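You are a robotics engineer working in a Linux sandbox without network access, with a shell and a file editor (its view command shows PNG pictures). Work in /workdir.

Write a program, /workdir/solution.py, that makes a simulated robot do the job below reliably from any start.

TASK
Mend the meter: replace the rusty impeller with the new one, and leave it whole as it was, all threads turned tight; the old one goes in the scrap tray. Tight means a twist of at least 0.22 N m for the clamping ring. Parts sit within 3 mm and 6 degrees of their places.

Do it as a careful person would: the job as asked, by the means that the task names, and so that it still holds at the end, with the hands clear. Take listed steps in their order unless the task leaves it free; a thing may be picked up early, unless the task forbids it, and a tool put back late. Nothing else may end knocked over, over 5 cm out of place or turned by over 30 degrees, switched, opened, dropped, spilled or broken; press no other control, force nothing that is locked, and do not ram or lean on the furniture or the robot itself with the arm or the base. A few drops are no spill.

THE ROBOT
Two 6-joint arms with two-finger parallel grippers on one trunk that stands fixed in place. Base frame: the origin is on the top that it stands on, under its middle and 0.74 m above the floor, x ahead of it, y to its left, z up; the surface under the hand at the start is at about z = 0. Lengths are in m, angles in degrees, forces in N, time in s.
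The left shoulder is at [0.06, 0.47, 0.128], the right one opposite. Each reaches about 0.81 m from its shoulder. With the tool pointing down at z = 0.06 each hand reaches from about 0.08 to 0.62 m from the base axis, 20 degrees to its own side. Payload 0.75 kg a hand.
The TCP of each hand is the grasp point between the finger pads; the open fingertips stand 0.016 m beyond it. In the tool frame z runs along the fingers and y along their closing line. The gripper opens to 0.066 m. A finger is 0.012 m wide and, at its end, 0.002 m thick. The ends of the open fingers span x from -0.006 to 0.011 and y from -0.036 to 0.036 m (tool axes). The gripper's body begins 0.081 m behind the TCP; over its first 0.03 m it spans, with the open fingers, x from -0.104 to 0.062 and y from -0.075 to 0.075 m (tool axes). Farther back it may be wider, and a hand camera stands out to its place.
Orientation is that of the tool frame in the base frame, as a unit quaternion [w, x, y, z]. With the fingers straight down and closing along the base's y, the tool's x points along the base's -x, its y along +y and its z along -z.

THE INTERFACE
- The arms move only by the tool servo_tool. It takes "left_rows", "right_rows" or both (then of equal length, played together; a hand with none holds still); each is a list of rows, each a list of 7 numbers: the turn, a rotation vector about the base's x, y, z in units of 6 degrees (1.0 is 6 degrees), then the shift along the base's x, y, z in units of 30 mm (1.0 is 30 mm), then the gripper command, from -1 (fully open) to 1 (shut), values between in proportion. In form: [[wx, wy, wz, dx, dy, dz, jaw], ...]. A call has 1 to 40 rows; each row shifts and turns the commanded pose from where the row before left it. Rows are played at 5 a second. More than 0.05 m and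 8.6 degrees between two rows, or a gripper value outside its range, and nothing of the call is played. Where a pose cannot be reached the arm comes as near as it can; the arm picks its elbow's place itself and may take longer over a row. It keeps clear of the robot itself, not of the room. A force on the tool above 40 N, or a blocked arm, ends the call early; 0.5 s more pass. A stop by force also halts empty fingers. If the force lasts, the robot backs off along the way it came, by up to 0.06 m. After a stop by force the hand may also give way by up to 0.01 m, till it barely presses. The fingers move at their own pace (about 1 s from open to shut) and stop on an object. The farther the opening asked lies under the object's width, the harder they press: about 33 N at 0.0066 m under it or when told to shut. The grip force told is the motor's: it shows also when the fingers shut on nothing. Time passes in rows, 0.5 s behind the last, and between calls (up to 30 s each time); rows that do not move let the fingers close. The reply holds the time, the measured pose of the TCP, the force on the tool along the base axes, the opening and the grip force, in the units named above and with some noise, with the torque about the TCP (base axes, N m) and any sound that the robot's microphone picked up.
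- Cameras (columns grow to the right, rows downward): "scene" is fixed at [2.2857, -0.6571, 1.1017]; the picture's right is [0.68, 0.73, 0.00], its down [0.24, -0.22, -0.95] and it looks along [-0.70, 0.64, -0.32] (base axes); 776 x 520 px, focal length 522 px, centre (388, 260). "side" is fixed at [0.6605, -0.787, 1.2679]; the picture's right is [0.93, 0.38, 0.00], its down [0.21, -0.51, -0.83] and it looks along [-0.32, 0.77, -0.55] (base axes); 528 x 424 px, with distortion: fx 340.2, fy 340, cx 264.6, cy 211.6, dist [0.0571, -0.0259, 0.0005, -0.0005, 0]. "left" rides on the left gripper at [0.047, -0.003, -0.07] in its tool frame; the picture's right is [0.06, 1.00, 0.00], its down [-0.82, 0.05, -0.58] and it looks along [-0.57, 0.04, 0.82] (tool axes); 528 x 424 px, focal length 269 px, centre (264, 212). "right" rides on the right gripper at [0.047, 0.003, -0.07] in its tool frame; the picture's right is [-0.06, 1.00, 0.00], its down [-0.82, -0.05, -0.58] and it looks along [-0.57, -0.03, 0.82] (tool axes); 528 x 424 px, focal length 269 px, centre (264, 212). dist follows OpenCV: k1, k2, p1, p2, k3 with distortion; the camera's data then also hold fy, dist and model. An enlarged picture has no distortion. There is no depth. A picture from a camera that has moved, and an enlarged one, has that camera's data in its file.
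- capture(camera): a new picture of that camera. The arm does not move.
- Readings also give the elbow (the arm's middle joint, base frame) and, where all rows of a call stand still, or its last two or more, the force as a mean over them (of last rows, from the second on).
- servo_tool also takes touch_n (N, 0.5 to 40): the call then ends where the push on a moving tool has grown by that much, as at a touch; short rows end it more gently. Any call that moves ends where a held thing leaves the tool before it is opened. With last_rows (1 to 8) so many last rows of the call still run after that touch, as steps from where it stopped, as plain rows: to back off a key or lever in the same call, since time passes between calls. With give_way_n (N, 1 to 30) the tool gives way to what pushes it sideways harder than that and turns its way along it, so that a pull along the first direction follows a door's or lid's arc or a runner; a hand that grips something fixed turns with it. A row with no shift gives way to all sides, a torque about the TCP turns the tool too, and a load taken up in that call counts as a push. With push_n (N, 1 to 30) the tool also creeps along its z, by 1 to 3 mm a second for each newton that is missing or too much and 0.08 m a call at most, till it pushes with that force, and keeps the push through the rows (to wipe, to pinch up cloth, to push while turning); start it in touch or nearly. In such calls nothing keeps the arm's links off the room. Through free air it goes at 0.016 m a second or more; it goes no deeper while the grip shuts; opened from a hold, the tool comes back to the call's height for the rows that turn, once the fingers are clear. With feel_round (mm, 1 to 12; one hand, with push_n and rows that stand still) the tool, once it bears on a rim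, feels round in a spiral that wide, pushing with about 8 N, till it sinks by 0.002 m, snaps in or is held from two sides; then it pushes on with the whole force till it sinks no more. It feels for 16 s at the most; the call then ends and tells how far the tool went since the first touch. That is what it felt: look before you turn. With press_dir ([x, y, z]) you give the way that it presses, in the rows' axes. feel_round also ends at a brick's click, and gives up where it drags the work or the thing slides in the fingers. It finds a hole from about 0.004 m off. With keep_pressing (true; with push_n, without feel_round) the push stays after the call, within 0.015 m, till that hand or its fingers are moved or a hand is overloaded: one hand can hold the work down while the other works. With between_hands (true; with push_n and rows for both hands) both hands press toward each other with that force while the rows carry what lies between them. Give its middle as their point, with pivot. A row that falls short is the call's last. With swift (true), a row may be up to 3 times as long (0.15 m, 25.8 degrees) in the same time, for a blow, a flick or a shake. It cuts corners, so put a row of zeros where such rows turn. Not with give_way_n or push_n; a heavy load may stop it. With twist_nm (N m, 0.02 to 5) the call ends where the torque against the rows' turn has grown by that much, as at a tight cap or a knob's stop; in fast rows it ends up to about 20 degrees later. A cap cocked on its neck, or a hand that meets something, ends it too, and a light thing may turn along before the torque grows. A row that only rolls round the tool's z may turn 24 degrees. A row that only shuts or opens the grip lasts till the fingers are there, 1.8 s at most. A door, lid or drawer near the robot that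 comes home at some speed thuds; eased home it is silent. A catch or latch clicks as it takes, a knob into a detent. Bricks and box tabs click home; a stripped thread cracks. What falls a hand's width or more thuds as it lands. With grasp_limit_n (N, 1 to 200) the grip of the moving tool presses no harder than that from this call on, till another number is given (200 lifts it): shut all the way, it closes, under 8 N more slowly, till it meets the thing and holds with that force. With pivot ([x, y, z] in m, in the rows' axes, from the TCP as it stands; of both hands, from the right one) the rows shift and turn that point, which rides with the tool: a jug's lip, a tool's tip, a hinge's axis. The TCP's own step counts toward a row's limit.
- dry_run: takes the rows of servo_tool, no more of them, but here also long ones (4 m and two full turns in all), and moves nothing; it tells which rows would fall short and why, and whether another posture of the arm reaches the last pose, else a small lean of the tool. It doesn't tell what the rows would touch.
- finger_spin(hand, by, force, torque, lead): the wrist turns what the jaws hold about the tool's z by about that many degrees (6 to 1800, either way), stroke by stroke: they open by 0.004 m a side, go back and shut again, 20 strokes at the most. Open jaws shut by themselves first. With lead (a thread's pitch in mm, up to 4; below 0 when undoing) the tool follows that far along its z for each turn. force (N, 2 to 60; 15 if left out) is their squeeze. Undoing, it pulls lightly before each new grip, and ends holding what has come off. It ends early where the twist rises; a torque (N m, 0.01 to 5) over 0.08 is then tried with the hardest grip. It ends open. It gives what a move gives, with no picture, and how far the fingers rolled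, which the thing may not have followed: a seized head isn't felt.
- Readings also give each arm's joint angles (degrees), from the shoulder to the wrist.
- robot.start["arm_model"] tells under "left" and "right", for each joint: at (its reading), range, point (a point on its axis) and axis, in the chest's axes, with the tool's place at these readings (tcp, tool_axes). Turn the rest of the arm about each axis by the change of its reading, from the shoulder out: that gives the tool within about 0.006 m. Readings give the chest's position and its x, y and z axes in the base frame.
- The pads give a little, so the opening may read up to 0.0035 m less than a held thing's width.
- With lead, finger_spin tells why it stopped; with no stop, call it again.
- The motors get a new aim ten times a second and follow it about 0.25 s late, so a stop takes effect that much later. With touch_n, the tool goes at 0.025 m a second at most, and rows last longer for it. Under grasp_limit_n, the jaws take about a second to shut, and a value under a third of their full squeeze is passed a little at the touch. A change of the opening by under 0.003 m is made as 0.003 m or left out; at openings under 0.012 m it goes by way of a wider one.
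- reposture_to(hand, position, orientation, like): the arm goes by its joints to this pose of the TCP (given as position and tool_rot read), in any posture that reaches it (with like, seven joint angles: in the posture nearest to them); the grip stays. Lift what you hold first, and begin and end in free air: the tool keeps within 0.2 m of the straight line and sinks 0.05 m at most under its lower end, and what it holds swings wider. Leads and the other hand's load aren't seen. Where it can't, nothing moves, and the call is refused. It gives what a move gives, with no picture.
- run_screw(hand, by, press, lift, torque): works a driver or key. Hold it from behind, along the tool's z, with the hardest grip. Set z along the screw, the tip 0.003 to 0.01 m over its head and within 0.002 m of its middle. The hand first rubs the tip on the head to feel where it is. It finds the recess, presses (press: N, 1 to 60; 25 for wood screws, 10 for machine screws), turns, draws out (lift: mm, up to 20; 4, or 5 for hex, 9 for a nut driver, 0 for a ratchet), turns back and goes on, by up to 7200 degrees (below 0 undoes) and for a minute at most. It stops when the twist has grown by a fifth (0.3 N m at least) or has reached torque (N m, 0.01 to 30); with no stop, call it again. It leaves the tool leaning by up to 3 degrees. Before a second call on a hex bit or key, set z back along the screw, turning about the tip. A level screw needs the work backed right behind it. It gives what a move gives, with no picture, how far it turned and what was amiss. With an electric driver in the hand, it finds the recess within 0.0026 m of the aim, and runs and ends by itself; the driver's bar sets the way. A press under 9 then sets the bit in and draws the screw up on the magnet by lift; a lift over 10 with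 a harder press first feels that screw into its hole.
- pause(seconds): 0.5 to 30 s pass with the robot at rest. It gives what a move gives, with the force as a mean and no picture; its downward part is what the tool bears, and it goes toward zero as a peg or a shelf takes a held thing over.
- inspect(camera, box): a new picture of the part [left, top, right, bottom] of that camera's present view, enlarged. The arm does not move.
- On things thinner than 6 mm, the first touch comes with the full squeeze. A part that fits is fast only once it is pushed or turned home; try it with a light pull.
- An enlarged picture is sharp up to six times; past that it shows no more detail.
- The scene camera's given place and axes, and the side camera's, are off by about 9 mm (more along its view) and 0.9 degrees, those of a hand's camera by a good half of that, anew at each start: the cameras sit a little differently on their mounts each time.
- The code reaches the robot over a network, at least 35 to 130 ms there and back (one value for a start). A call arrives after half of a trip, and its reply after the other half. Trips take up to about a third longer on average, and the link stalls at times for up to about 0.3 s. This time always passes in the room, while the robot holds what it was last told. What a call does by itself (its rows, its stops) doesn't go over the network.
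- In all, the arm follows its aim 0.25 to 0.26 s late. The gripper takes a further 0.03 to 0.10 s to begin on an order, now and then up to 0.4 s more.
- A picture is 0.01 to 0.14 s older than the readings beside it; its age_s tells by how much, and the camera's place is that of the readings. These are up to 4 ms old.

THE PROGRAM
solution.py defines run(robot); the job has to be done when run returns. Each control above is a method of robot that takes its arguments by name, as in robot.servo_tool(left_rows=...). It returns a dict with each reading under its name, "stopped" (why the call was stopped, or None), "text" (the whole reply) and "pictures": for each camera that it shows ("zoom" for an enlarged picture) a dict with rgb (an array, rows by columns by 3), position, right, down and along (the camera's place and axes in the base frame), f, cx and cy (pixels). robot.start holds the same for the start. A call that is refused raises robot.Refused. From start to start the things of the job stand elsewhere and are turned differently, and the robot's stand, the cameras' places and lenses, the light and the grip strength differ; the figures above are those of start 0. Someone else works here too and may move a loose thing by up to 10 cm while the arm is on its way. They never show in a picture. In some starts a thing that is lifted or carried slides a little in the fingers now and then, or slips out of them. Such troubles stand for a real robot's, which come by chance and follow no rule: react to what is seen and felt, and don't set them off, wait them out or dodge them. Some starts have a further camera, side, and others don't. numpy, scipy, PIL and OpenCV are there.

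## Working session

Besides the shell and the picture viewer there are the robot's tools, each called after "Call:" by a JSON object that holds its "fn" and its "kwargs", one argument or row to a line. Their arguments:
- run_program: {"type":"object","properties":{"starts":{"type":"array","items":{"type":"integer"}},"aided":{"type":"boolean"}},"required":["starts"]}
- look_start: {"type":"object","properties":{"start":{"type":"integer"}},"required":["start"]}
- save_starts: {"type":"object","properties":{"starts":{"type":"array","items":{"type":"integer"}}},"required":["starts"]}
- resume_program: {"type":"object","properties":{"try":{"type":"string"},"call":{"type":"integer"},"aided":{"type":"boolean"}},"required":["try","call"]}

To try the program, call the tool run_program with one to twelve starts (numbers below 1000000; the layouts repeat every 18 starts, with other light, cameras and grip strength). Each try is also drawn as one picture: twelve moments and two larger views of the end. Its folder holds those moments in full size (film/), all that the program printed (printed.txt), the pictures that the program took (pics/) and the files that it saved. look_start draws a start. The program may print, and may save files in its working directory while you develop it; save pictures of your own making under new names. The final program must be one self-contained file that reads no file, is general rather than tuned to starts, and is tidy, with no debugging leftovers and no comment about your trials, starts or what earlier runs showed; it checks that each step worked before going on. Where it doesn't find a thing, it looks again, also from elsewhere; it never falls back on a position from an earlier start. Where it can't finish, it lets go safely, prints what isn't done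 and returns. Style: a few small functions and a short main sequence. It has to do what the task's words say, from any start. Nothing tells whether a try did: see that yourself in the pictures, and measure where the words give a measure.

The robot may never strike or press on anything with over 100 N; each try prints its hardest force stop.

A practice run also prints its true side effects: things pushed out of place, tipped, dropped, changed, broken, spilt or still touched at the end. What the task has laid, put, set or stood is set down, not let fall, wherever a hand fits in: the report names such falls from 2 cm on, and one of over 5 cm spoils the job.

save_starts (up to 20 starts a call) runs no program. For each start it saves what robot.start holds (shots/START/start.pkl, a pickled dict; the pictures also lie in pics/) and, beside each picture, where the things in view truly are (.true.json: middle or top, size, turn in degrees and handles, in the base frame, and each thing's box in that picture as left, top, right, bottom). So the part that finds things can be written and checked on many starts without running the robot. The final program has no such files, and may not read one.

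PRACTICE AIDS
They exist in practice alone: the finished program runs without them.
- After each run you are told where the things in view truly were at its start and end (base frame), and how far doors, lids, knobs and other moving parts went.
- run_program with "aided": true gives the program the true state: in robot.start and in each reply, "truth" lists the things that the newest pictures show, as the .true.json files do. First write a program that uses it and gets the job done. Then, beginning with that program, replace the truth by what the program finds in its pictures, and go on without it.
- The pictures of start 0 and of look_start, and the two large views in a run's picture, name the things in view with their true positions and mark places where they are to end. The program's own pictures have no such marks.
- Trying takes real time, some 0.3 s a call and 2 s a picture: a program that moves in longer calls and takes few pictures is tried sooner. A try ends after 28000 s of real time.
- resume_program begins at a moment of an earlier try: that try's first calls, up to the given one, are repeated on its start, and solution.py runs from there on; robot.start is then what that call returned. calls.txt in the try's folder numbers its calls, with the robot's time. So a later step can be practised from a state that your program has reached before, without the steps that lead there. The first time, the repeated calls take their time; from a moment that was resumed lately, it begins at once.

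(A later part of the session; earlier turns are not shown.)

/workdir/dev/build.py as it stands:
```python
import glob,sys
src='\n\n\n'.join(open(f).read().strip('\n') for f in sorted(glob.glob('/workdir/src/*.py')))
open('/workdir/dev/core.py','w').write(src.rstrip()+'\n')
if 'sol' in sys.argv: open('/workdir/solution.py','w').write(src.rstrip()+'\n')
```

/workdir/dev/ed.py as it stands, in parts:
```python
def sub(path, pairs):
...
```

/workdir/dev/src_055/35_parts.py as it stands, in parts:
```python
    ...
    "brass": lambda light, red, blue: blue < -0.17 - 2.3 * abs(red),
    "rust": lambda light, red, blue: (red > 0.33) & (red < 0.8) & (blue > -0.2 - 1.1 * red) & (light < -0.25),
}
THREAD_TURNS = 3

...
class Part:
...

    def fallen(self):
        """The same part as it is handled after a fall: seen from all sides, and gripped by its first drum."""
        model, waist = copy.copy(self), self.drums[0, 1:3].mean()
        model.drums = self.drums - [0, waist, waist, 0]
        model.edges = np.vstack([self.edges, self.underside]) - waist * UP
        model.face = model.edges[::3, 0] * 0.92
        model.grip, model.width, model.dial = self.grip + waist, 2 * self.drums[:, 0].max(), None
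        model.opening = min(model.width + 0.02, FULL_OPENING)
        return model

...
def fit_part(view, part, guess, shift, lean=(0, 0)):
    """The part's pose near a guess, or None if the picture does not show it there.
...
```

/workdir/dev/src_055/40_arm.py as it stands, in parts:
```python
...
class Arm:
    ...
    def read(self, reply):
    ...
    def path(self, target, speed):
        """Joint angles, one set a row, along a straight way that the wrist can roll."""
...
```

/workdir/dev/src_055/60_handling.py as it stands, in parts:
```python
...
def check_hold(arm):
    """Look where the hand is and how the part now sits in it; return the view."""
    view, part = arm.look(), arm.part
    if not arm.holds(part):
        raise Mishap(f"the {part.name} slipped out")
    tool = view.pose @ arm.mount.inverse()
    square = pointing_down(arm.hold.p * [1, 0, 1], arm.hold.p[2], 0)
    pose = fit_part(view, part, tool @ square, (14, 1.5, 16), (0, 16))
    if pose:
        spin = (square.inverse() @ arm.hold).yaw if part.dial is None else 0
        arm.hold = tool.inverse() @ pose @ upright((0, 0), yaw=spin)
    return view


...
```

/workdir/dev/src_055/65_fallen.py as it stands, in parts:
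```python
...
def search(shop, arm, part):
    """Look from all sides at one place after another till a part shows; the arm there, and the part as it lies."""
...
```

```bash
cd /workdir/dev && (time python3 t8.py 'rusty' 2; python3 t8.py ring 4; python3 t8.py plate 4; python3 t8.py hood 4;python3 t8.py register 4) 2>&1 | cut -c1-170
```

```text
116 [0.1865 0.2316 0.4718 0.5693]
('035_start201', 206, 'rusty impeller') true 1 got 1 ez -5.2 [0.61 0.6  0.6  0.6 ] [1. 1. 1. 1.] [-5. -6. -5. -5.]
('050_start422', 199, 'rusty impeller') true 1 got 0 ez -3.9 [-0.01  0.12  0.19  0.18] [ 0. 17.  0.  1.] [-2. -1. -4. -4.]
('050_start422', 201, 'rusty impeller') true 0 got 0 ez -5.5 [0.   0.15 0.19 0.2 ] [ 0. 18.  0.  1.] [-1.  0. -5. -7.]
('053_start431', 259, 'rusty impeller') true 1 got 0 ez -3.6 [0.52 0.52 0.52 0.52] [0. 0. 0. 0.] [-4. -4. -4. -3.]

real	1m22.114s
user	2m35.338s
sys	0m4.639s
135 [0.1107 0.142  0.3788 0.5037]
('035_start115', 374, 'ring') true 179 got 11 ez -3.1 [0.29 0.36 0.33 0.36] [ 1. 11.  1.  9.] [  0.  -3. -16. -12.]
('035_start115', 378, 'ring') true 170 got 7 ez -1.4 [0.34 0.37 0.34 0.37] [10.  7. 10.  7.] [-7. -1. -7. -1.]
('035_start115', 385, 'ring') true 178 got 2 ez -5.8 [0.38 0.43 0.4  0.43] [12.  2. 12.  2.] [-7. -6. -9. -6.]
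('035_start115', 429, 'ring') true 180 got 8 ez -15.3 [0.27 0.33 0.33 0.37] [ 0. 11.  0.  8.] [ -1.  -4. -17. -15.]
('035_start115', 432, 'ring') true 172 got 1 ez -15.9 [0.34 0.38 0.36 0.38] [9. 1. 9. 2.] [-19. -16. -16. -16.]
('035_start115', 439, 'ring') true 173 got 20 ez -10.3 [0.29 0.38 0.33 0.39] [ 8. 20.  8. 16.] [-16. -10.  -4.  -8.]
('050_start424', 147, 'ring') true 1 got 1 ez 4.5 [0.05 0.07 0.11 0.11] [ 1. 16.  1.  1.] [-2.  0.  5.  5.]
('050_start424', 333, 'ring') true 0 got 0 ez -21.5 [0.05 0.08 0.2  0.21] [ 0. 18.  0.  2.] [ -3.  -1. -22. -21.]
('050_start425', 210, 'ring') true 4 got 1 ez 13.4 [0.04 0.05 0.11 0.11] [ 1.  4.  1. 16.] [-1. -0. 13.  8.]
103 [0.1475 0.2038 0.4433 0.5615]
('050_start421', 758, 'plate') true 0 got 10 ez 9.9 [0.12 0.13 0.17 0.2 ] [ 0. 11.  0. 10.] [-0.  1.  8. 10.]
('050_start424', 174, 'plate') true 0 got 1 ez -18.0 [0.04 0.12 0.42 0.24] [ 1.  9.  1. 14.] [ -1.   2. -18.   5.]
('050_start424', 176, 'plate') true 0 got 9 ez 21.1 [0.05 0.1  0.12 0.15] [ 0. 19.  0.  9.] [ 3.  0. 20. 21.]
('050_start425', 238, 'plate') true 0 got 4 ez -1.2 [0.07 0.15 0.23 0.27] [ 0. 16.  0.  4.] [ 2.  3. -1. -1.]
104 [0.3797 0.6264 0.6608 0.716 ]
('050_start425', 51, 'hood') true 0 got 6 ez -28.3 [0.09 0.12 0.23 0.38] [ 0. 13.  0.  6.] [ -0.  -0. -18. -28.]
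104 [0.1237 0.2394 0.486  0.5802]
('050_start425', 631, 'register') true 0 got 11 ez 17.6 [0.15 0.15 0.19 0.23] [ 1.  1.  1. 11.] [ 3.  3.  5. 18.]
('050_start425', 635, 'register') true 0 got 19 ez 8.9 [0.05 0.06 0.09 0.12] [ 0. 12.  0. 19.] [ 1. -1.  6.  9.]
```

```bash
cd /workdir && awk '/CKPT 7/,/CKPT 8/' runs/055_start174/log.txt | sed 's/  */ /g' | cut -c1-170 | grep -E 'roll|!!' | tail -32
```

```text
 314 484.2 roll r -5.234 0.08727 twist_nm p[ 176.4 -239.4 79.3] wr-149 F[ 1.9 4.6 -1.7] T0.14 w57.4
 329 524.6 roll r -5.229 0.08727 twist_nm p[ 176.3 -240.6 77.2] wr-149 F[0.2 2.4 0.2] T0.17 w56.6
 343 560.4 roll r -5.233 0.08727 twist_nm p[ 176.3 -240.7 76.2] wr-149 F[1.7 4.5 2.3] T0.19 w56.4
 356 591.6 !! stopped in row 35 (right hand): the torque grew by the amount asked; the commanded pose is now the measured one | heard None
 356 591.6 roll r -5.24 0.08727 twist_nm p[ 176.9 -240.5 75.8] wr-16 F[0.5 3.3 1.2] T-0.37 w57.4
 357 592.4 roll r -0.02618 p[ 176.9 -240.5 75.8] wr-16 F[1.5 1.6 1.5] T0.25 w57.4
 358 593.1 roll r -0.02618 p[ 176.9 -240.5 75.8] wr-17 F[ 0.2 0.3 -0.3] T0.35 w57.4
 359 593.9 roll r -0.02618 p[ 176.9 -240.5 75.8] wr-19 F[ 0.2 1.5 -1.3] T0.37 w57.4
 360 594.7 roll r -0.02618 p[ 176.9 -240.5 75.8] wr-20 F[ 0.4 0.2 -0.8] T0.42 w57.4
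 361 595.5 roll r -0.02618 p[ 176.9 -240.5 75.8] wr-22 F[2. 1.3 0.6] T0.32 w57.4
 362 596.3 roll r -0.02618 p[ 176.9 -240.5 75.8] wr-23 F[ 0.5 -0.5 0. ] T0.49 w57.4
 363 597.1 roll r -0.02618 p[ 176.9 -240.5 75.8] wr-24 F[ 0.8 -0.2 -1.3] T0.47 w57.4
 364 597.9 roll r -0.02618 p[ 176.9 -240.5 75.8] wr-27 F[2.5 0.3 3.3] T0.42 w57.4
 365 598.6 roll r -0.02618 p[ 176.9 -240.6 75.7] wr-28 F[-0.3 -1.2 -0.8] T0.51 w57.2
 366 599.4 roll r -0.02618 p[ 176.8 -240.5 75.8] wr-29 F[ 1.5 1. -1.1] T0.51 w57.2
 367 600.2 roll r -0.02618 p[ 176.8 -240.4 75.8] wr-30 F[ 1.5 -0.4 0.1] T0.53 w57.2
 368 601.0 roll r -0.02618 p[ 176.8 -240.6 75.6] wr-32 F[ 1. -0.1 -0.4] T0.49 w57.2
 369 601.8 roll r -0.02618 p[ 176.8 -240.6 75.6] wr-33 F[ 1.1 0.3 -0.8] T0.47 w57.2
 370 602.6 roll r -0.02618 p[ 176.8 -240.6 75.6] wr-35 F[ 1.2 0.7 -0.5] T0.45 w57.2
 371 603.4 roll r -0.02618 p[ 176.9 -240.5 75.7] wr-36 F[ 0.3 -1. -0.7] T0.56 w57.2
 372 604.2 roll r -0.02618 p[ 176.9 -240.5 75.7] wr-38 F[-0.6 -1. -1.5] T0.54 w57.2
 373 604.9 roll r -0.02618 p[ 176.3 -240.6 75.7] wr-40 F[-1.2 -0.6 -0.1] T0.44 w56.8
 374 605.7 roll r -0.02618 p[ 176.3 -240.6 75.6] wr-42 F[ 0.2 -1.5 -0.7] T0.4 w56.6
```

```bash
cd /workdir/dev && cat > t9.py <<'E'
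import re,glob,os,numpy as np
out=[]
for d in sorted(glob.glob('/workdir/runs/0[3-5]*')):
    if not os.path.exists(d+'/log.txt'): continue
    L=open(d+'/log.txt').read().split('\n'); on=False; loose=[]; tw=[]
    for i,l in enumerate(L):
        if 'screw_on' in l: on=True; loose=[]; tw=[]
        if 'CKPT 8' in l: break
        m=re.search(r'roll \w (\S+).*T(\S+) w',l)
        if on and m:
            if m[1]=='-0.02618': tw.append(float(m[2]))
            elif '!!' not in L[i-1]: loose.append(float(m[2]))
    if tw and loose:
        tw=np.array(tw)-np.median(loose); s=np.convolve(tw,np.ones(3)/3,'valid').max() if len(tw)>2 else tw.mean()
        out.append((round(tw.max(),2),round(s,2),len(tw),os.path.basename(d),np.median(loose)))
out.sort()
print(len(out)); [print(o) for o in out[:14]]
print(np.bincount([o[2] for o in out]), np.percentile([o[4] for o in out],[0,5,50,95,100]))
E
python3 t9.py
```

```text
88
(np.float64(0.37), np.float64(0.34), 10, '031_start10', np.float64(0.21))
(np.float64(0.37), np.float64(0.35), 10, '031_start17', np.float64(0.13))
(np.float64(0.39), np.float64(0.35), 18, '055_start174', np.float64(0.17))
(np.float64(0.41), np.float64(0.22), 2, '043_start158', np.float64(0.23))
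(np.float64(0.41), np.float64(0.36), 6, '031_start14', np.float64(0.17))
(np.float64(0.41), np.float64(0.39), 4, '031_start12', np.float64(0.12))
(np.float64(0.42), np.float64(0.35), 13, '039_start141', np.float64(0.18))
(np.float64(0.42), np.float64(0.38), 17, '039_start135', np.float64(0.18))
(np.float64(0.42), np.float64(0.39), 13, '035_start116', np.float64(0.16))
(np.float64(0.43), np.float64(0.36), 11, '041_start150', np.float64(0.21))
(np.float64(0.43), np.float64(0.39), 8, '041_start149', np.float64(0.14))
(np.float64(0.43), np.float64(0.39), 10, '041_start155', np.float64(0.15))
(np.float64(0.43), np.float64(0.41), 8, '055_start177', np.float64(0.16))
(np.float64(0.44), np.float64(0.35), 12, '055_start175', np.float64(0.21))
[ 0  0  4  0  2  3  6  7 11 10 10 15  5  7  2  0  2  2  2] [0.1   0.12  0.165 0.21  0.23 ]
```

```bash
cd /workdir/dev && python3 - <<'E'
from ed import *
sub('35_parts.py',[('''(light < -0.25),
}''','''(light < -0.25),
    "any": lambda light, red, blue: np.isfinite(light),
}'''),('''    def fallen(self):''','''    def held(self):
        """The same part in the gripper's shade, where its edges tell and its colour does not."""
        model = copy.copy(self)
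        model.colour = "any"
        return model

    def fallen(self):''')])
sub('60_handling.py',[('fit_part(view, part, tool @ square,','fit_part(view, part.held(), tool @ square,')])
E
cd .. && python3 dev/build.py && cat solution.py && grep -n "held()" dev/core.py
```

```text
import sys; sys.path.insert(0,'/workdir/dev')
from harness import *
run=runner()
1194:    pose = fit_part(view, part.held(), tool @ square, (14, 1.5, 16), (0, 16))
```

Call:
{"fn": "run_program", "kwargs": {
  "starts": [167,173,179,180,181,182,183,184,185,186,187,188],
  "aided": true
}}

```text
start 167: the program ran to its end; ended at 778 s after 489 calls; force stops 0; side effects: none; picture: runs/056_start167/film.png
truly, at the start (base frame, m): new impeller middle [0.067, -0.067, 0.025], turned 90.0 degrees; meter register middle [0.173, -0.103, 0.087], turned 45.0 degrees; meter hood middle [0.173, -0.103, 0.077], turned 45.0 degrees; scrap top [0.113, 0.156, 0.004], turned 45.0 degrees
truly, at the end (base frame, m): new impeller middle [0.173, -0.101, 0.053], turned 89.0 degrees; meter register middle [0.174, -0.102, 0.087], turned 46.0 degrees; meter hood middle [0.173, -0.103, 0.077], turned 47.0 degrees; rusty impeller middle [0.115, 0.155, 0.029], turned 45.0 degrees; scrap top [0.113, 0.156, 0.004], turned 45.0 degrees
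The meter is mended.

start 173: the program ran to its end; ended at 829 s after 533 calls; force stops 0; side effects: none; picture: runs/056_start173/film.png
truly, at the start (base frame, m): new impeller middle [0.117, 0.008, 0.025], turned 20.0 degrees; meter register middle [0.173, -0.103, 0.087], turned 45.0 degrees; meter hood middle [0.173, -0.103, 0.077], turned 45.0 degrees; scrap top [0.113, 0.156, 0.004], turned 45.0 degrees; scrap tray middle [0.113, 0.156, 0.015], turned 45.0 degrees
truly, at the end (base frame, m): new impeller middle [0.174, -0.102, 0.053], turned 19.0 degrees; meter register middle [0.174, -0.102, 0.087], turned 52.0 degrees; clamping ring middle [0.173, -0.103, 0.066], turned 24.0 degrees; meter hood middle [0.173, -0.103, 0.077], turned 45.0 degrees; rusty impeller middle [0.115, 0.154, 0.029], turned 45.0 degrees; scrap top [0.113, 0.156, 0.004], turned 45.0 degrees
Trying again: the register is not where it was
The meter is mended.

start 179: the program ran to its end; ended at 695 s after 443 calls; force stops 0; side effects: none; picture: runs/056_start179/film.png
truly, at the start (base frame, m): new impeller middle [0.255, 0.152, 0.025], turned 21.0 degrees; meter register middle [0.11, 0.244, 0.087], turned -135.0 degrees; meter hood middle [0.11, 0.244, 0.077], turned -135.0 degrees; scrap top [0.17, -0.014, 0.004], turned -135.0 degrees
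truly, at the end (base frame, m): new impeller middle [0.11, 0.243, 0.053], turned 22.0 degrees; meter register middle [0.11, 0.243, 0.087], turned -133.0 degrees; meter hood middle [0.11, 0.244, 0.077], turned -144.0 degrees; rusty impeller middle [0.167, -0.013, 0.029], turned -135.0 degrees; scrap top [0.17, -0.014, 0.004], turned -135.0 degrees
The meter is mended.

start 180: the program ran to its end; ended at 692 s after 448 calls; force stops 0; side effects: none; picture: runs/056_start180/film.png
truly, at the start (base frame, m): new impeller middle [0.141, -0.167, 0.025], turned 99.0 degrees; meter register middle [0.245, 0.0, 0.087], turned 90.0 degrees; meter hood middle [0.245, 0.0, 0.077], turned 90.0 degrees; scrap top [0.02, 0.14, 0.004], turned 90.0 degrees; scrap tray middle [0.02, 0.14, 0.015], turned 90.0 degrees
truly, at the end (base frame, m): new impeller middle [0.246, 0.001, 0.053], turned 99.0 degrees; meter register middle [0.245, 0.0, 0.087], turned 92.0 degrees; meter hood middle [0.245, 0.0, 0.077], turned 92.0 degrees; rusty impeller middle [0.011, 0.14, 0.029], turned 89.0 degrees; scrap top [0.02, 0.14, 0.004], turned 90.0 degrees
The meter is mended.

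start 181: the program ran to its end; ended at 723 s after 453 calls; force stops 0; side effects: none; picture: runs/056_start181/film.png
truly, at the start (base frame, m): new impeller middle [0.129, -0.061, 0.025], turned -60.0 degrees; meter register middle [0.245, 0.0, 0.087], turned 90.0 degrees; meter hood middle [0.245, 0.0, 0.077], turned 90.0 degrees; scrap top [0.02, 0.14, 0.004], turned 90.0 degrees; scrap tray middle [0.02, 0.14, 0.015], turned 90.0 degrees
truly, at the end (base frame, m): new impeller middle [0.246, -0.001, 0.053], turned -60.0 degrees; meter register middle [0.245, 0.0, 0.087], turned 92.0 degrees; meter hood middle [0.245, 0.0, 0.077], turned 91.0 degrees; rusty impeller middle [0.012, 0.139, 0.029], turned 90.0 degrees; scrap top [0.02, 0.14, 0.004], turned 90.0 degrees
The meter is mended.

start 182: the program ran to its end; ended at 850 s after 510 calls; force stops 1, the hardest at 40 N; side effects: none; picture: runs/056_start182/film.png
truly, at the start (base frame, m): new impeller middle [0.15, -0.16, 0.025], turned 50.0 degrees; meter register middle [0.244, 0.032, 0.087], turned 135.0 degrees; meter hood middle [0.244, 0.032, 0.077], turned 135.0 degrees; scrap tray middle [0.151, -0.028, 0.015], turned 135.0 degrees
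truly, at the end (base frame, m): meter register middle [0.244, 0.031, 0.087], turned 133.0 degrees; meter hood middle [0.244, 0.032, 0.077], turned 133.0 degrees; rusty impeller middle [0.15, -0.028, 0.029], turned 134.0 degrees; scrap top [0.151, -0.028, 0.004], turned 135.0 degrees
Trying again: stopped in row 2 (left hand): the force on the tool passed its limit at 40 N (the readings are from after the stop)
Trying again: stopped in row 3 (left hand): the held thing left the tool
The meter is mended.

start 183: the program ran to its end; ended at 705 s after 450 calls; force stops 0; side effects: none; picture: runs/056_start183/film.png
truly, at the start (base frame, m): new impeller middle [0.149, -0.082, 0.025], turned 137.0 degrees; meter register middle [0.245, 0.0, 0.087], turned 90.0 degrees; meter hood middle [0.245, 0.0, 0.077], turned 90.0 degrees; scrap top [0.02, 0.14, 0.004], turned 90.0 degrees; scrap tray middle [0.02, 0.14, 0.015], turned 90.0 degrees
truly, at the end (base frame, m): new impeller middle [0.245, 0.001, 0.053], turned 135.0 degrees; meter register middle [0.245, 0.0, 0.087], turned 92.0 degrees; meter hood middle [0.245, 0.0, 0.077], turned 90.0 degrees; rusty impeller middle [0.012, 0.142, 0.029], turned 90.0 degrees; scrap top [0.02, 0.14, 0.004], turned 90.0 degrees
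The meter is mended.

start 184: the program ran to its end; ended at 777 s after 500 calls; force stops 0; side effects: none; picture: runs/056_start184/film.png
truly, at the start (base frame, m): new impeller middle [0.123, -0.055, 0.025], turned 176.0 degrees; meter register middle [0.245, 0.0, 0.087], turned 90.0 degrees; meter hood middle [0.245, 0.0, 0.077], turned 90.0 degrees; scrap top [0.02, 0.14, 0.004], turned 90.0 degrees; scrap tray middle [0.02, 0.14, 0.015], turned 90.0 degrees
truly, at the end (base frame, m): new impeller middle [0.244, 0.001, 0.053], turned 179.0 degrees; meter register middle [0.246, 0.0, 0.087], turned 89.0 degrees; meter hood middle [0.245, 0.0, 0.077], turned 89.0 degrees; scrap top [0.02, 0.14, 0.004], turned 90.0 degrees
Trying again: the plate is not where it was
The meter is mended.

start 185: the program ran to its end; ended at 739 s after 484 calls; force stops 0; side effects: none; picture: runs/056_start185/film.png
truly, at the start (base frame, m): new impeller middle [0.067, -0.067, 0.025], turned 90.0 degrees; meter register middle [0.173, -0.103, 0.087], turned 45.0 degrees; meter hood middle [0.173, -0.103, 0.077], turned 45.0 degrees; scrap top [0.113, 0.156, 0.004], turned 45.0 degrees
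truly, at the end (base frame, m): meter register middle [0.174, -0.102, 0.087], turned 49.0 degrees; meter hood middle [0.173, -0.103, 0.077], turned 46.0 degrees; rusty impeller middle [0.113, 0.158, 0.029], turned 45.0 degrees; scrap top [0.113, 0.156, 0.004], turned 45.0 degrees
The meter is mended.

start 186: the program ran to its end; ended at 762 s after 482 calls; force stops 0; side effects: none; picture: runs/056_start186/film.png
truly, at the start (base frame, m): new impeller middle [0.124, -0.029, 0.025], turned 13.0 degrees; meter register middle [0.245, 0.05, 0.087], turned 90.0 degrees; meter hood middle [0.245, 0.05, 0.077], turned 90.0 degrees; scrap top [0.02, 0.19, 0.004], turned 90.0 degrees; scrap tray middle [0.02, 0.19, 0.015], turned 90.0 degrees
truly, at the end (base frame, m): new impeller middle [0.246, 0.049, 0.053], turned 14.0 degrees; meter register middle [0.246, 0.05, 0.087], turned 88.0 degrees; meter hood middle [0.245, 0.05, 0.077], turned 90.0 degrees; rusty impeller middle [0.015, 0.194, 0.029], turned 90.0 degrees; scrap top [0.02, 0.19, 0.004], turned 90.0 degrees
Trying again: the register is not where it was
The meter is mended.

start 187: the program ran to its end; ended at 743 s after 461 calls; force stops 0; side effects: none; picture: runs/056_start187/film.png
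truly, at the start (base frame, m): new impeller middle [0.141, -0.071, 0.025], turned 142.0 degrees; meter register middle [0.245, 0.0, 0.087], turned 90.0 degrees; meter hood middle [0.245, 0.0, 0.077], turned 90.0 degrees; scrap top [0.02, 0.14, 0.004], turned 90.0 degrees; scrap tray middle [0.02, 0.14, 0.015], turned 90.0 degrees
truly, at the end (base frame, m): new impeller middle [0.244, 0.001, 0.053], turned 141.0 degrees; meter register middle [0.246, 0.001, 0.087], turned 92.0 degrees; meter hood middle [0.245, 0.0, 0.077], turned 90.0 degrees; rusty impeller middle [0.014, 0.139, 0.029], turned 90.0 degrees; scrap top [0.02, 0.14, 0.004], turned 90.0 degrees
The meter is mended.

start 188: the program ran to its end; ended at 793 s after 489 calls; force stops 0; side effects: none; picture: runs/056_start188/film.png
truly, at the start (base frame, m): new impeller middle [0.146, -0.039, 0.025], turned -76.0 degrees; meter register middle [0.18, -0.244, 0.087], turned -45.0 degrees; meter hood middle [0.18, -0.244, 0.077], turned -45.0 degrees; scrap top [0.438, -0.184, 0.004], turned -45.0 degrees; scrap tray middle [0.438, -0.184, 0.015], turned -45.0 degrees
truly, at the end (base frame, m): new impeller middle [0.181, -0.244, 0.053], turned -78.0 degrees; meter register middle [0.18, -0.244, 0.087], turned -44.0 degrees; meter hood middle [0.18, -0.244, 0.077], turned -44.0 degrees; rusty impeller middle [0.444, -0.181, 0.029], turned -45.0 degrees; scrap top [0.438, -0.184, 0.004], turned -45.0 degrees; scrap tray middle [0.438, -0.184, 0.015], turned -45.0 degrees
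Trying again: the new impeller is not where it was
The meter is mended.
```

```bash
cd /workdir && python3 dev/sm.py 056 | cut -c1-200
```

```text
== 056_start167  cpu 96 rss 392
   twist (0.18, 0.69) maxFz 11.9 unlocated 0
== 056_start173  cpu 111 rss 414
   refit register |  424 677.6 NOFIT register pic 424 [0.02 0.04] step ([ 3.6 -213.5 21. ] y47 t0.0) TRUE [-0.032, -0.15, 0.013] tilt 0
   refit register |  424 677.6 XX Mishap the register is not where it was
   twist (0.08, 0.52) maxFz 10.6 unlocated 0
== 056_start179  cpu 85 rss 421
   twist (0.08, 0.66) maxFz 12.0 unlocated 0
== 056_start180  cpu 86 rss 392
   twist (0.17, 0.67) maxFz 10.7 unlocated 0
== 056_start181  cpu 88 rss 407
   twist (0.11, 0.72) maxFz 9.9 unlocated 0
== 056_start182  cpu 133 rss 500
   lay_aside register |  76 112.6 !! stopped in row 2 (left hand): the force on the tool passed its limit at 40 N (the readings are from after the stop); the commanded pose is now the measured o
   lay_aside register |  76 112.6 XX Mishap stopped in row 2 (left hand): the force on the tool passed its limit at 40 N (the readings are from after the stop)
   lay_aside ring |  170 299.7 !! stopped in row 3 (left hand): the held thing left the tool; the commanded pose is now the measured one | heard None
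   lay_aside ring |  170 299.7 XX Mishap stopped in row 3 (left hand): the held thing left the tool
   lay_aside ring |  200 365.2 FIT ring pic 200 [0.5 0.5 0.5 0.49] step [-1.8 2.9 -4.3 0. 0. 0. ] err [ 0.6 -0.9 0.1] tilt 0.6/1 yaw -59/38.0
   refit register |  439 758.1 FIT register pic 439 [0.07 0.66] step [20.3 -6.2 0. 0. 0. 1. ] err [-27.8 8.6 0. ] tilt 0.0/0 yaw 135/135.0
   refit register |  444 763.7 FIT register pic 444 [0.03 0.65] step [28.2 -9. 0. 0. 0. 1.5] err [ 0.5 -0.4 0. ] tilt 0.0/0 yaw 136/135.0
   twist (0.13, 0.61) maxFz 12.2 unlocated 0
== 056_start183  cpu 87 rss 392
   twist (0.16, 0.64) maxFz 12.1 unlocated 0
== 056_start184  cpu 106 rss 414
   refit plate |  275 414.5 NOFIT plate pic 275 [0.01 0.03] step ([285.6 339.7 30. ] y90 t0.0) TRUE [0.365, 0.337, 0.014] tilt 0
   refit plate |  275 414.5 XX Mishap the plate is not where it was
   twist (0.14, 0.6) maxFz 12.1 unlocated 0
== 056_start185  cpu 96 rss 406
   twist (0.19, 0.61) maxFz 11.1 unlocated 0
== 056_start186  cpu 104 rss 413
   refit register |  378 614.5 NOFIT register pic 378 [0.01 0.12] step ([244.5 238.6 21. ] y89 t0.0) TRUE [0.303, 0.256, 0.013] tilt 0
   refit register |  378 614.5 XX Mishap the register is not where it was
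   twist (0.2, 0.9) maxFz 10.9 unlocated 0
== 056_start187  cpu 89 rss 389
   twist (0.16, 0.69) maxFz 10.7 unlocated 0
== 056_start188  cpu 113 rss 415
   refit new |  225 357.8 ** MOVED new impeller [0.146, -0.039, 0.025] [0.233, -0.042, 0.025] -76.0 -77.0
   refit new |  225 357.8 NOFIT new impeller pic 225 [0.02 0.03] step ([147. -42.1 52. ] y-0 t0.0) TRUE [0.233, -0.042, 0.025] tilt 0
   refit new |  225 357.8 XX Mishap the new impeller is not where it was
   slide refit new  292
   slide refit ring  362
   twist (0.14, 0.76) maxFz 22.2 unlocated 0
```

```bash
cd /workdir && sed 's/  */ /g' runs/056_start182/log.txt | awk '$1>=62 && $1<=112' | cut -c1-220
```

```text
 62 97.4 set_opening l 0.066 p[299.2 170.7 50.5] wr-8 F[ 1.1 -0.7 0.4] T0.04 w66.0
 63 98.6 glide l miss [-1. 1.5 -2.3 0.4 0.2 0. ] p[298.2 172.2 68.1] wr-8 F[-1.4 -0.3 -5.7] T0.12 w66.0
 64 99.6 glide l miss [ 0.4 -0.5 0.7 0.1 0.2 -0.1] p[299.6 170.2 96.2] wr-8 F[-1.3 1.5 -5.4] T0.03 w66.0
 64 99.6 confirm left hood ([300. 171. 50.] y135 t0.0)
 65 99.6 look 65 [-0. 0.3 -0.8 -0.1 -0. 0. ] 
 65 99.6 FIT hood pic 65 [0.74 0.74 0.74 0.74] step [-0.6 -0.4 0. 0. 0. 0. ] err [-0.3 -0.5 -0. ] tilt 0.0/0 yaw 135/135.0
 65 99.6 CKPT 1 65
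 65 99.6 lay_aside register
 65 99.6 pick left register ([105. 168. 21.] y135 t0.0)
 65 99.6 make_way left
 66 99.6 take_hold left register ([0. 0. 0.] y150 t180.0)
 66 99.6 set_opening l 0.066 p[299.6 170.3 95.4] wr-9 F[-1.3 1.5 -5.4] T0.03 w66.0
 67 102.6 glide l miss [ 0.2 -0.4 -0.9 -0. 0. 0. ] p[299.8 169.9 114.5] wr-8 F[-0.3 0.4 -7. ] T0.04 w66.0
 68 103.6 glide l miss [-0.7 0.8 -0.6 -0. 0.2 -0.1] p[298.9 171.2 149.4] wr-9 F[-1.2 0.8 -5.9] T0.1 w66.0
 69 105.3 glide l miss [-0.2 0.5 -1.6 0.3 0.4 0.4] p[243.2 32.6 148.4] wr-8 F[-4.8 12.1 -2.8] T0.02 w66.0
 70 106.2 glide l miss [ 0.9 0. 1.1 -0.1 -0.1 0. ] p[244.4 32.1 131.1] wr-8 F[ 0.5 -1.4 4. ] T0.08 w66.0
 71 106.2 look 71 [ 0.3 0.4 -0.1 -0. 0. -0. ] 
 72 107.9 glide l miss [ 0.4 0.1 0.5 -0.2 -0.1 -0.2] p[243.9 32.1 116.6] wr-8 F[ 1.8 -1.6 3.6] T0.01 w66.0
 73 108.9 glide l miss [ 0.5 -0.2 0.1 -0.2 -0.1 -0.1] p[243.9 31.8 105.9] wr-8 F[ 1.3 -2.1 4.4] T0.01 w66.0
 74 110.0 glide l miss [ 0.5 -0.3 0.6 -0. -0. -0.3] p[243.9 31.7 101. ] wr-8 F[ 1.6 -2.1 3.6] T-0.01 w66.0
 75 111.0 glide l miss [-0.9 0.6 -0.3 -0. -0.2 -0.1] p[242.5 32.6 94.7] wr-8 F[ 2.7 -2.8 3.5] T-0.08 w66.0
 76 112.6 !! stopped in row 2 (left hand): the force on the tool passed its limit at 40 N (the readings are from after the stop); the commanded pose is now the measured one | heard None
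 76 112.6 XX Mishap stopped in row 2 (left hand): the force on the tool passed its limit at 40 N (the readings are from after the stop)
 76 112.6 PRINT Trying again: stopped in row 2 (left hand): the force on the tool passed its limit at 40 N (the readings are from after the stop)
 76 112.6 recover register
 77 114.0 set_opening l 0.066 p[242.1 33. 94.1] wr-8 F[ 3.6 -7.2 1.8] T-0.08 w65.5
 78 115.3 glide l miss [-1.3 1.2 -3.2 0.7 0.5 0.1] p[240.8 34.2 110.9] wr-8 F[-0.6 0.7 -5.5] T-0.06 w65.5
 79 116.5 glide l miss [-0.4 0.1 0. -0.1 0.1 -0. ] p[241.7 33.1 150. ] wr-8 F[ 1.3 -2. -3.9] T0.01 w65.5
 79 116.5 find_again left register
 79 116.5 search left register
 79 116.5 make_way left
 79 116.5 sweep left 0.15
 80 121.3 glide l miss [1.7 0.4 0.7 2.6 1.5 0.7] p[245.2 32.4 150.7] wr-150 F[-5.1 12.6 -3.5] T0.11 w65.5
 81 122.2 glide l miss [-2. -0.8 1.5 0.1 -0.1 -0.6] p[241.4 31.2 151.5] wr-150 F[ 5.6 -13.1 2.1] T0.1 w65.5
 81 122.2 set_opening l 0.066 p[241.4 31.2 151.5] wr-150 F[ 5.6 -13.1 2.1] T0.1 w65.5
 82 122.2 look 82 [-0.1 -0.1 0.4 0. 0. -0. ] 
 83 124.9 roll l 1.047 p[238.5 30.5 151.9] wr-91 F[ 4.1 -9.9 1.1] T-0.09 w65.5
 84 124.9 look 84 [ 0.6 0.3 -0.6 -0. -0. -0.1] 
 85 127.6 roll l 1.047 p[240.7 32. 150.4] wr-31 F[ 5.7 -13.2 2. ] T-0.1 w65.5
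 86 127.6 look 86 [-0.1 0. 0.1 -0. -0. 0.1] 
 87 130.4 roll l 1.047 p[241.4 34. 151. ] wr29 F[ 1.9 -4.8 -0.5] T-0.07 w65.5
 88 130.4 look 88 [-0.1 0.1 0. -0. 0.1 -0.2] 
 89 133.2 roll l 1.047 p[238.9 35.3 155.6] wr89 F[-1. 4.2 -1.7] T-0.08 w65.5
 90 133.2 look 90 [ 0. 0. -0. 0.1 -0.1 0.1] 
 91 135.8 roll l 1.047 p[237.9 35.3 156.9] wr149 F[-4.7 11.7 -3.4] T-0.08 w65.5
 92 135.8 look 92 [-0.1 -0. -0.2 0. 0. -0.2] 
 92 135.8 FALLEN register [82, 86, 90] [243.5 32. 74. ] [0.24 0.39 0.68] TRUE [0.244, 0.031, 0.087] tilt 0 err [-0.6 0.7 0.3] tilt 0 foot 74
 92 135.8 pick left register ([105. 168. 21.] y135 t0.0)
 92 135.8 make_way left
 93 135.8 take_hold left register ([0. 0. 0.] y150 t180.0)
 93 135.8 set_opening l 0.066 p[237.9 35.3 156.7] wr149 F[-4.7 11.7 -3.4] T-0.08 w65.5
 94 154.2 glide l miss [-0.9 -6.2 -6.4 -2.3 0.5 0.5] p[242.5 25.6 150.3] wr-7 F[-4.7 9.8 -3.1] T0.1 w65.5
 95 155.0 glide l miss [ 1.1 2. 1. -0.4 -0.2 -0. ] p[244.5 33.7 131.3] wr-8 F[ 0.5 -1.5 3.2] T0.12 w65.5
 96 155.0 look 96 [ 0.1 0.1 0.3 -0.1 0. 0.1] 
 97 156.6 glide l miss [ 2.2 0.5 -0.7 0.3 0.1 -0. ] p[245.6 32.2 116. ] wr-8 F[ 0.6 -0.5 2.9] T-0.04 w65.5
 98 157.6 glide l miss [ 0.3 -0.8 0.5 0.3 0.1 0. ] p[243.8 30.9 106.2] wr-8 F[ 1. -1. 3.9] T-0.12 w65.5
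 99 158.7 glide l miss [-0.2 -0.3 -0.4 0.3 0.1 0.1] p[243.3 31.4 100.3] wr-8 F[ 1.7 -1.8 3.7] T-0.13 w65.5
 100 159.7 glide l miss [-0.3 -0.1 0.1 0.2 0.2 0.1] p[243.2 31.6 95.4] wr-8 F[ 0.6 -0.1 3.6] T0.1 w65.5
 101 161.1 set_opening l 0 p[243.6 32.3 94.6] wr-8 F[ 3.3 -7.1 8.7] T0.03 w46.3
 102 162.4 glide l miss [-0.3 0.1 -0.9 0.2 0.1 0.2] p[243.3 32.3 113.7] wr-8 F[-0.9 0.5 -6. ] T0.03 w46.3
 103 163.4 glide l miss [-0.4 0.5 1.3 0.3 -0. -0.1] p[243.1 32.7 134.3] wr-8 F[-0.9 1. -5.9] T0.1 w46.3
 103 163.4 put left register ([105. 168. 21.] y135 t0.0)
 103 163.4 lower left ([105. 168. 21.] y135 t0.0)
 104 165.5 glide l miss [ 3.5 -1.1 5.2 -0.6 -0.4 -0.1] p[108.3 167.3 139.5] wr6 F[ 2.6 -8.5 1.3] T-0.09 w46.3
 105 166.3 glide l miss [-0.2 1.4 -1.5 0.2 -0.1 0.1] p[104.7 169.9 130.8] wr6 F[ 1.3 -0.9 3.8] T-0.06 w46.3
 106 166.3 look 106 [ 0. -1.2 0.7 -0.1 -0.1 -0. ] 
 106 166.3 FIT register pic 106 [0.64 0.65 0.64 0.65] step [ -0. -0.1 -0.1 0.7 0.9 -146. ] err [ 0.7 0.1 -0.8] tilt 0.5/0 yaw 139/139.0
 107 169.3 glide l miss [-0.4 -2. 0.6 0.5 -0.2 0.6] p[104.5 166.5 56. ] wr3 F[-0.7 -1.5 3.2] T0.14 w46.3
 108 169.3 look 108 [ 0.1 -0.6 0.3 0.1 -0. 0.2] 
 108 169.3 FIT register pic 108 [0.65 0.66 0.65 0.66] step [ 0.1 -0. -0.1 0.6 1.3 -146. ] err [1. 0.7 0.6] tilt 0.6/0 yaw 135/136.0
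 109 171.9 glide l miss [-0.2 -0.5 -0.2 -0.1 0.2 -0. ] p[104.7 168.1 41.1] wr2 F[-0.1 -1.6 3.7] T0.03 w46.3
 110 173.0 glide l miss [ 0.1 -1.4 0.7 -0.1 0.1 -0.1] p[104.9 167.2 31.5] wr2 F[-0.2 -2.2 3.7] T0.1 w46.3
 111 174.0 glide l miss [ 0.1 0.3 -0.9 -0.1 0.1 -0.1] p[105. 168.9 25.1] wr2 F[-0.2 -2.1 3.3] T0.09 w46.3
 112 175.1 glide l miss [ 0.2 0.4 0.2 -0.1 0.1 -0. ] p[105.1 169. 20.7] wr2 F[-0.2 -2.4 7.3] T-0.01 w46.3
```

```bash
cd /workdir && sed 's/  */ /g' runs/056_start182/log.txt | awk '($1>=164 && $1<=205) || ($1>=432 && $1<=452)' | cut -c1-200
```

```text
 164 282.6 glide l miss [ 0. 0.4 -0.1 0.3 0.1 0.2] p[243.5 32.4 87.9] wr-150 F[ 1.7 -1.4 4.1] T-0.13 w66.0
 165 283.7 glide l miss [ 0.1 -0.3 0.1 0.4 0.1 0.5] p[243.6 31.7 83.8] wr-149 F[0.7 0.4 3.4] T-0.13 w66.0
 166 284.7 glide l miss [ 0.2 -0.2 0.8 0.1 0.1 0.2] p[243.7 31.8 80.3] wr-150 F[ 2.7 -9.3 0.2] T0.11 w66.0
 167 286.0 set_opening l 0 p[243.3 31.6 80.1] wr-150 F[ 3.9 -8.1 1. ] T0.03 w57.2
 168 296.2 roll l 5.236 twist_nm p[241.4 33.8 83.2] wr149 F[-3.4 9.4 -0.7] T-0.12 w56.9
 169 298.0 glide l miss [ 2. 0.9 -6.9 0.6 0.1 0.6] p[243.4 34.7 92.3] wr150 F[ -3.3 7.8 -10.6] T0.02 w56.2
 170 299.7 !! stopped in row 3 (left hand): the held thing left the tool; the commanded pose is now the measured one | heard None
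 170 299.7 XX Mishap stopped in row 3 (left hand): the held thing left the tool
 170 299.7 PRINT Trying again: stopped in row 3 (left hand): the held thing left the tool
 170 299.7 recover ring
 171 301.5 set_opening l 0.066 p[240.7 29.9 108.9] wr150 F[ 1.3 -3. 0.9] T0.02 w65.5
 172 302.7 glide l miss [ 0. 0.5 -2.9 0.6 0.2 0.1] p[240.7 30.4 126.1] wr150 F[-0.5 -0.1 -4.8] T0.03 w65.5
 173 303.6 glide l miss [-1.2 -0.3 -0.1 -0.1 -0.4 -0. ] p[239.5 29.6 149.9] wr150 F[-1.3 -0.5 -5. ] T0.1 w65.5
 173 303.6 find_again left ring
 173 303.6 search left ring
 173 303.6 make_way left
 173 303.6 sweep left 0.15
 174 304.5 glide l miss [ 0.4 -0.2 1.3 -0.4 -0.1 -0. ] p[243.9 31.8 151.3] wr150 F[ 4.7 -13.8 1.9] T0.02 w65.5
 174 304.5 set_opening l 0.066 p[243.9 31.8 151.3] wr150 F[ 4.7 -13.8 1.9] T0.02 w65.5
 175 304.5 look 175 [ 0. 0.1 0. -0. -0. 0. ] 
 176 307.2 roll l -1.047 p[242.8 35.6 152.2] wr90 F[-3.1 3.5 -3. ] T0.12 w65.5
 177 307.2 look 177 [-0.4 0.3 -0.3 0. -0. 0.1] 
 178 310.0 roll l -1.047 p[243.4 37.8 157.5] wr31 F[-4.8 10.1 -4.1] T0.09 w65.5
 179 310.0 look 179 [-0.2 -0.3 0.2 0. 0. 0.3] 
 180 312.7 roll l -1.047 p[247. 38.9 157.2] wr-29 F[-2. 6.2 -1.4] T0.14 w65.5
 181 312.7 look 181 [-0. 0.6 -0. 0.2 0.1 -0.2] 
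 182 315.5 roll l -1.047 p[248.4 35.9 157. ] wr-90 F[ 4. -8.5 3.2] T0.13 w65.5
 183 315.5 look 183 [ 0.3 -0.4 -0.2 -0.1 -0.1 -0.1] 
 184 318.3 roll l -1.047 p[248.8 35.2 151. ] wr-150 F[ 3.2 -5.1 -1.2] T0.11 w65.5
 185 318.3 look 185 [ 0.2 0.1 0.1 -0.1 0. 0.2] 
 185 318.3 FALLEN ring [175, 179, 183] [243.5 32. 58. ] [0.33 0.39 0.58] TRUE [0.244, 0.032, 0.071] tilt 0 err [-0.5 -0.2 -0.4] tilt 1 foot 62
 185 318.3 pick left ring ([201. 231. 19.] y135 t0.0)
 185 318.3 make_way left
 185 318.3 unscrew left ring
 186 348.0 glide l miss [-3.5 -1.2 -0.3 -0.1 0.1 -0.7] p[240. 30.5 129.7] wr-150 F[ 1.7 -1.7 3.6] T0.04 w65.5
 186 348.0 take_hold left ring ([0. 0. 0.] y8 t180.0) 0.1297
 186 348.0 set_opening l 0.066 p[240. 30.5 129.7] wr-150 F[ 1.7 -1.7 3.6] T0.04 w65.5
 187 348.8 glide l miss [-0.8 -1.3 -0.2 0. 0.1 -0.4] p[242.7 30.4 116.5] wr-150 F[-0.6 -1.2 3.2] T0.03 w65.5
 188 348.8 look 188 [-0.3 -0.5 0. 0.1 0. -0.2] 
 189 350.4 glide l miss [-1.1 0.3 1. 0.3 0.2 -0.1] p[242.4 32. 102.6] wr-150 F[-0.2 -2.7 4. ] T-0.11 w65.5
 190 351.4 glide l miss [ 0.4 -0.1 0.2 0.3 0.1 0.2] p[243.9 31.6 92.3] wr-150 F[-0.2 -1.5 2.9] T-0.06 w65.5
 191 352.5 glide l miss [ 0.7 0.1 -1.2 -0.2 0. 0.2] p[244.1 31.8 85.7] wr-150 F[ 1.2 -3.1 3. ] T-0.04 w65.5
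 192 353.5 glide l miss [ 0.3 0.2 0.9 -0.1 0. 0.2] p[243.8 31.9 82.5] wr-150 F[ 1.9 -0.7 2.2] T0.08 w65.5
 193 354.8 set_opening l 0 p[243.1 31.6 82. ] wr-150 F[ 2.9 -5.6 6.9] T-0.09 w57.2
 194 356.2 !! stopped in row 4 (left hand): the torque grew by the amount asked; the commanded pose is now the measured one | heard None
 194 356.2 roll l 5.236 twist_nm p[240.6 32. 82.2] wr-132 F[ 0.9 -3.6 3.4] T0.14 w57.2
 195 357.5 glide l miss [-0.4 -0.1 -5. 0.3 0.2 -0.2] p[240.2 31.9 93.2] wr-132 F[-0.3 0.6 -4.9] T0.08 w57.2
 196 358.7 glide l miss [ 0. -0.3 0.4 -0.1 0. 0. ] p[240.2 31.7 113.5] wr-132 F[-0.4 0.5 -7. ] T0.05 w56.9
 197 359.5 glide l miss [-0. 0.8 0.1 -0.1 -0.1 -0.3] p[240.2 32.8 131.1] wr-133 F[ 0.1 0.1 -6. ] T0.12 w56.9
 197 359.5 put left ring ([201. 231. 19.] y135 t0.0)
 197 359.5 lower left ([201. 231. 19.] y-67 t0.0)
 198 364.4 glide l miss [ 2.2 -1.9 8.6 2.4 -0.3 -0.3] p[203.3 228.9 139.7] wr-1 F[ 2.9 -7.4 0.3] T-0.12 w56.9
 199 365.2 glide l miss [-0.7 2.1 -1.1 0.6 0.1 0.7] p[200.4 232.9 130.3] wr1 F[ 3.2 -8.3 0.8] T0.05 w56.9
 200 365.2 look 200 [ 0.1 -1. 0.8 0.1 -0.1 -0. ] 
 200 365.2 FIT ring pic 200 [0.5 0.5 0.5 0.49] step [-1.8 2.9 -4.3 0. 0. 0. ] err [ 0.6 -0.9 0.1] tilt 0.6/1 yaw -59/38.0
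 201 369.3 glide l miss [ 1.4 -1.8 1.3 -0.1 -0. 0.2] p[204.2 226.1 60. ] wr0 F[-0.1 -1.6 2.3] T0.08 w56.9
 202 369.3 look 202 [ 0.1 -0.1 0.3 -0.1 0. 0. ] 
 202 369.3 FIT ring pic 202 [0.48 0.48 0.48 0.48] step [-0.1 -0.2 -0.1 0. 0. 0. ] err [ 0. -1.3 0.2] tilt 0.1/1 yaw -59/37.0
 203 373.0 glide l miss [ 0.7 -1.6 -0.4 -0.3 0. 0.2] p[203.6 226.4 44.9] wr0 F[ 0.3 -1. 3.6] T0.0 w56.9
 204 374.1 glide l miss [-0.2 0.4 0.2 -0.2 -0. 0.2] p[202.7 228.5 34.5] wr0 F[ 0. -2.4 3.8] T0.02 w56.9
 205 375.1 glide l miss [ 0.6 0.3 -0.1 -0.4 0. -0.5] p[203.5 228.3 29.1] wr-1 F[-0.2 -1. 2.7] T0.02 w56.9
 432 749.8 glide l miss [-1.3 1.1 -1. 0.6 0.5 -1.4] p[242.6 31.5 93.9] wr-43 F[-0.3 1.2 -5. ] T0.1 w66.0
 433 750.8 glide l miss [-0.1 -0.2 0.4 -0.4 -0.2 -0.3] p[243.8 30.1 120.3] wr-41 F[-0.6 1.4 -3.9] T-0.09 w66.0
 433 750.8 confirm left ring ([243.5 32. 77. ] y135 t0.0)
 434 750.8 look 434 [ 0.1 0.7 -0.4 -0. -0. -0.1] 
 434 750.8 FIT ring pic 434 [0.47 0.47 0.47 0.47] step [0.4 0. 0. 0. 0. 0. ] err [-0.1 0.1 -0. ] tilt 0.0/0 yaw 135/172.0
 434 750.8 CKPT 8 434
 434 750.8 refit register
 434 750.8 pick left register ([243.5 32. 95. ] y135 t0.0)
 434 750.8 make_way left
 435 750.8 take_hold left register ([0. 0. 0.] y165 t180.0)
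 435 750.8 set_opening l 0.066 p[243.8 30.7 120. ] wr-42 F[-0.6 1.4 -3.9] T-0.09 w66.0
 436 754.6 glide l miss [ 0.2 0.8 -1.3 -0. -0. 0. ] p[244. 31.5 148.7] wr-42 F[-0.6 0. -4.6] T-0.03 w66.0
 437 756.6 glide l miss [ 2.1 -1. 6.8 -0.1 -1.4 -0.2] p[107.1 166.8 156.8] wr20 F[ 1.6 -8.2 2.2] T-0.07 w66.0
 438 758.1 glide l miss [ 0.7 -1.4 -1.3 0.1 -0.3 0.9] p[105.7 166.4 79.7] wr21 F[-1.3 -1.8 3.3] T0.05 w66.0
 439 758.1 look 439 [ 0.3 -0.3 0.5 -0. -0.1 -0. ] 
 439 758.1 FIT register pic 439 [0.07 0.66] step [20.3 -6.2 0. 0. 0. 1. ] err [-27.8 8.6 0. ] tilt 0.0/0 yaw 135/135.0
 440 760.4 glide l miss [-0.2 0.1 -0.8 0.7 -0.2 -0.2] p[125. 161.7 64.8] wr18 F[-2.9 8. 0.5] T0.06 w66.0
 441 761.5 glide l miss [ 0.3 -1.1 0.7 -0. -0.2 -0. ] p[125.5 160.5 58.6] wr18 F[-1.1 -1.2 3. ] T-0.05 w66.0
 442 762.7 glide l miss [ 0.1 0.3 -0. -0.1 -0.1 -0.1] p[125.3 161.9 54.8] wr18 F[-0.2 -1.7 4. ] T-0.06 w66.0
 443 763.7 glide l miss [ 0.3 0.5 -0.2 -0.1 -0.1 0.1] p[125.5 162.1 50.8] wr18 F[ 0.6 -1. 4. ] T-0.1 w66.0
 444 763.7 look 444 [-0.2 0.3 -0.2 -0. -0. -0. ] 
 444 763.7 FIT register pic 444 [0.03 0.65] step [28.2 -9. 0. 0. 0. 1.5] err [ 0.5 -0.4 0. ] tilt 0.0/0 yaw 136/135.0
 445 766.5 glide l miss [-1.5 -0.4 1. -0.5 0. 0.1] p[152. 152.2 36.8] wr15 F[-2.1 7.7 -0.2] T0.05 w66.0
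 446 767.6 glide l miss [-0.2 -0.1 -0.6 0.1 0.2 0.1] p[153.3 152.5 28.3] wr15 F[ 0.3 -0.2 2.7] T-0.02 w66.0
 447 768.6 glide l miss [ 1. -0.8 0.1 -0. -0.1 -0.1] p[154.5 151.8 24.7] wr15 F[-0.2 -2.2 3.6] T0.0 w66.0
 448 769.9 glide l miss [ 0.5 -0.1 -0.5 -0.2 -0.2 -0. ] p[154. 152.5 20.5] wr15 F[ 0.7 -1.4 3.6] T-0.13 w66.0
 449 771.3 set_opening l 0 p[153.5 152.6 20.3] wr15 F[ 0.5 -0.9 3.9] T0.15 w46.3
 450 772.5 glide l miss [-0.3 0. -0.6 0.1 0.1 -0. ] p[153.2 152.6 39.8] wr15 F[-0.2 0.7 -5.9] T-0.01 w46.3
 451 774.0 glide l miss [-0.8 1.3 -0.5 -0.1 0.1 -0.3] p[152.7 153.9 132.5] wr15 F[ 1.3 1.3 -5.9] T-0.05 w46.3
 451 774.0 put left register ([243.5 32. 95. ] y135 t0.0)
 451 774.0 lower left ([243.5 32. 95. ] y135 t0.0)
 452 775.9 glide l miss [-0.4 2.9 -3.8 -0.1 0.3 0.6] p[243.1 34.9 129.2] wr8 F[-5.2 11. -2.9] T0.06 w46.3
```

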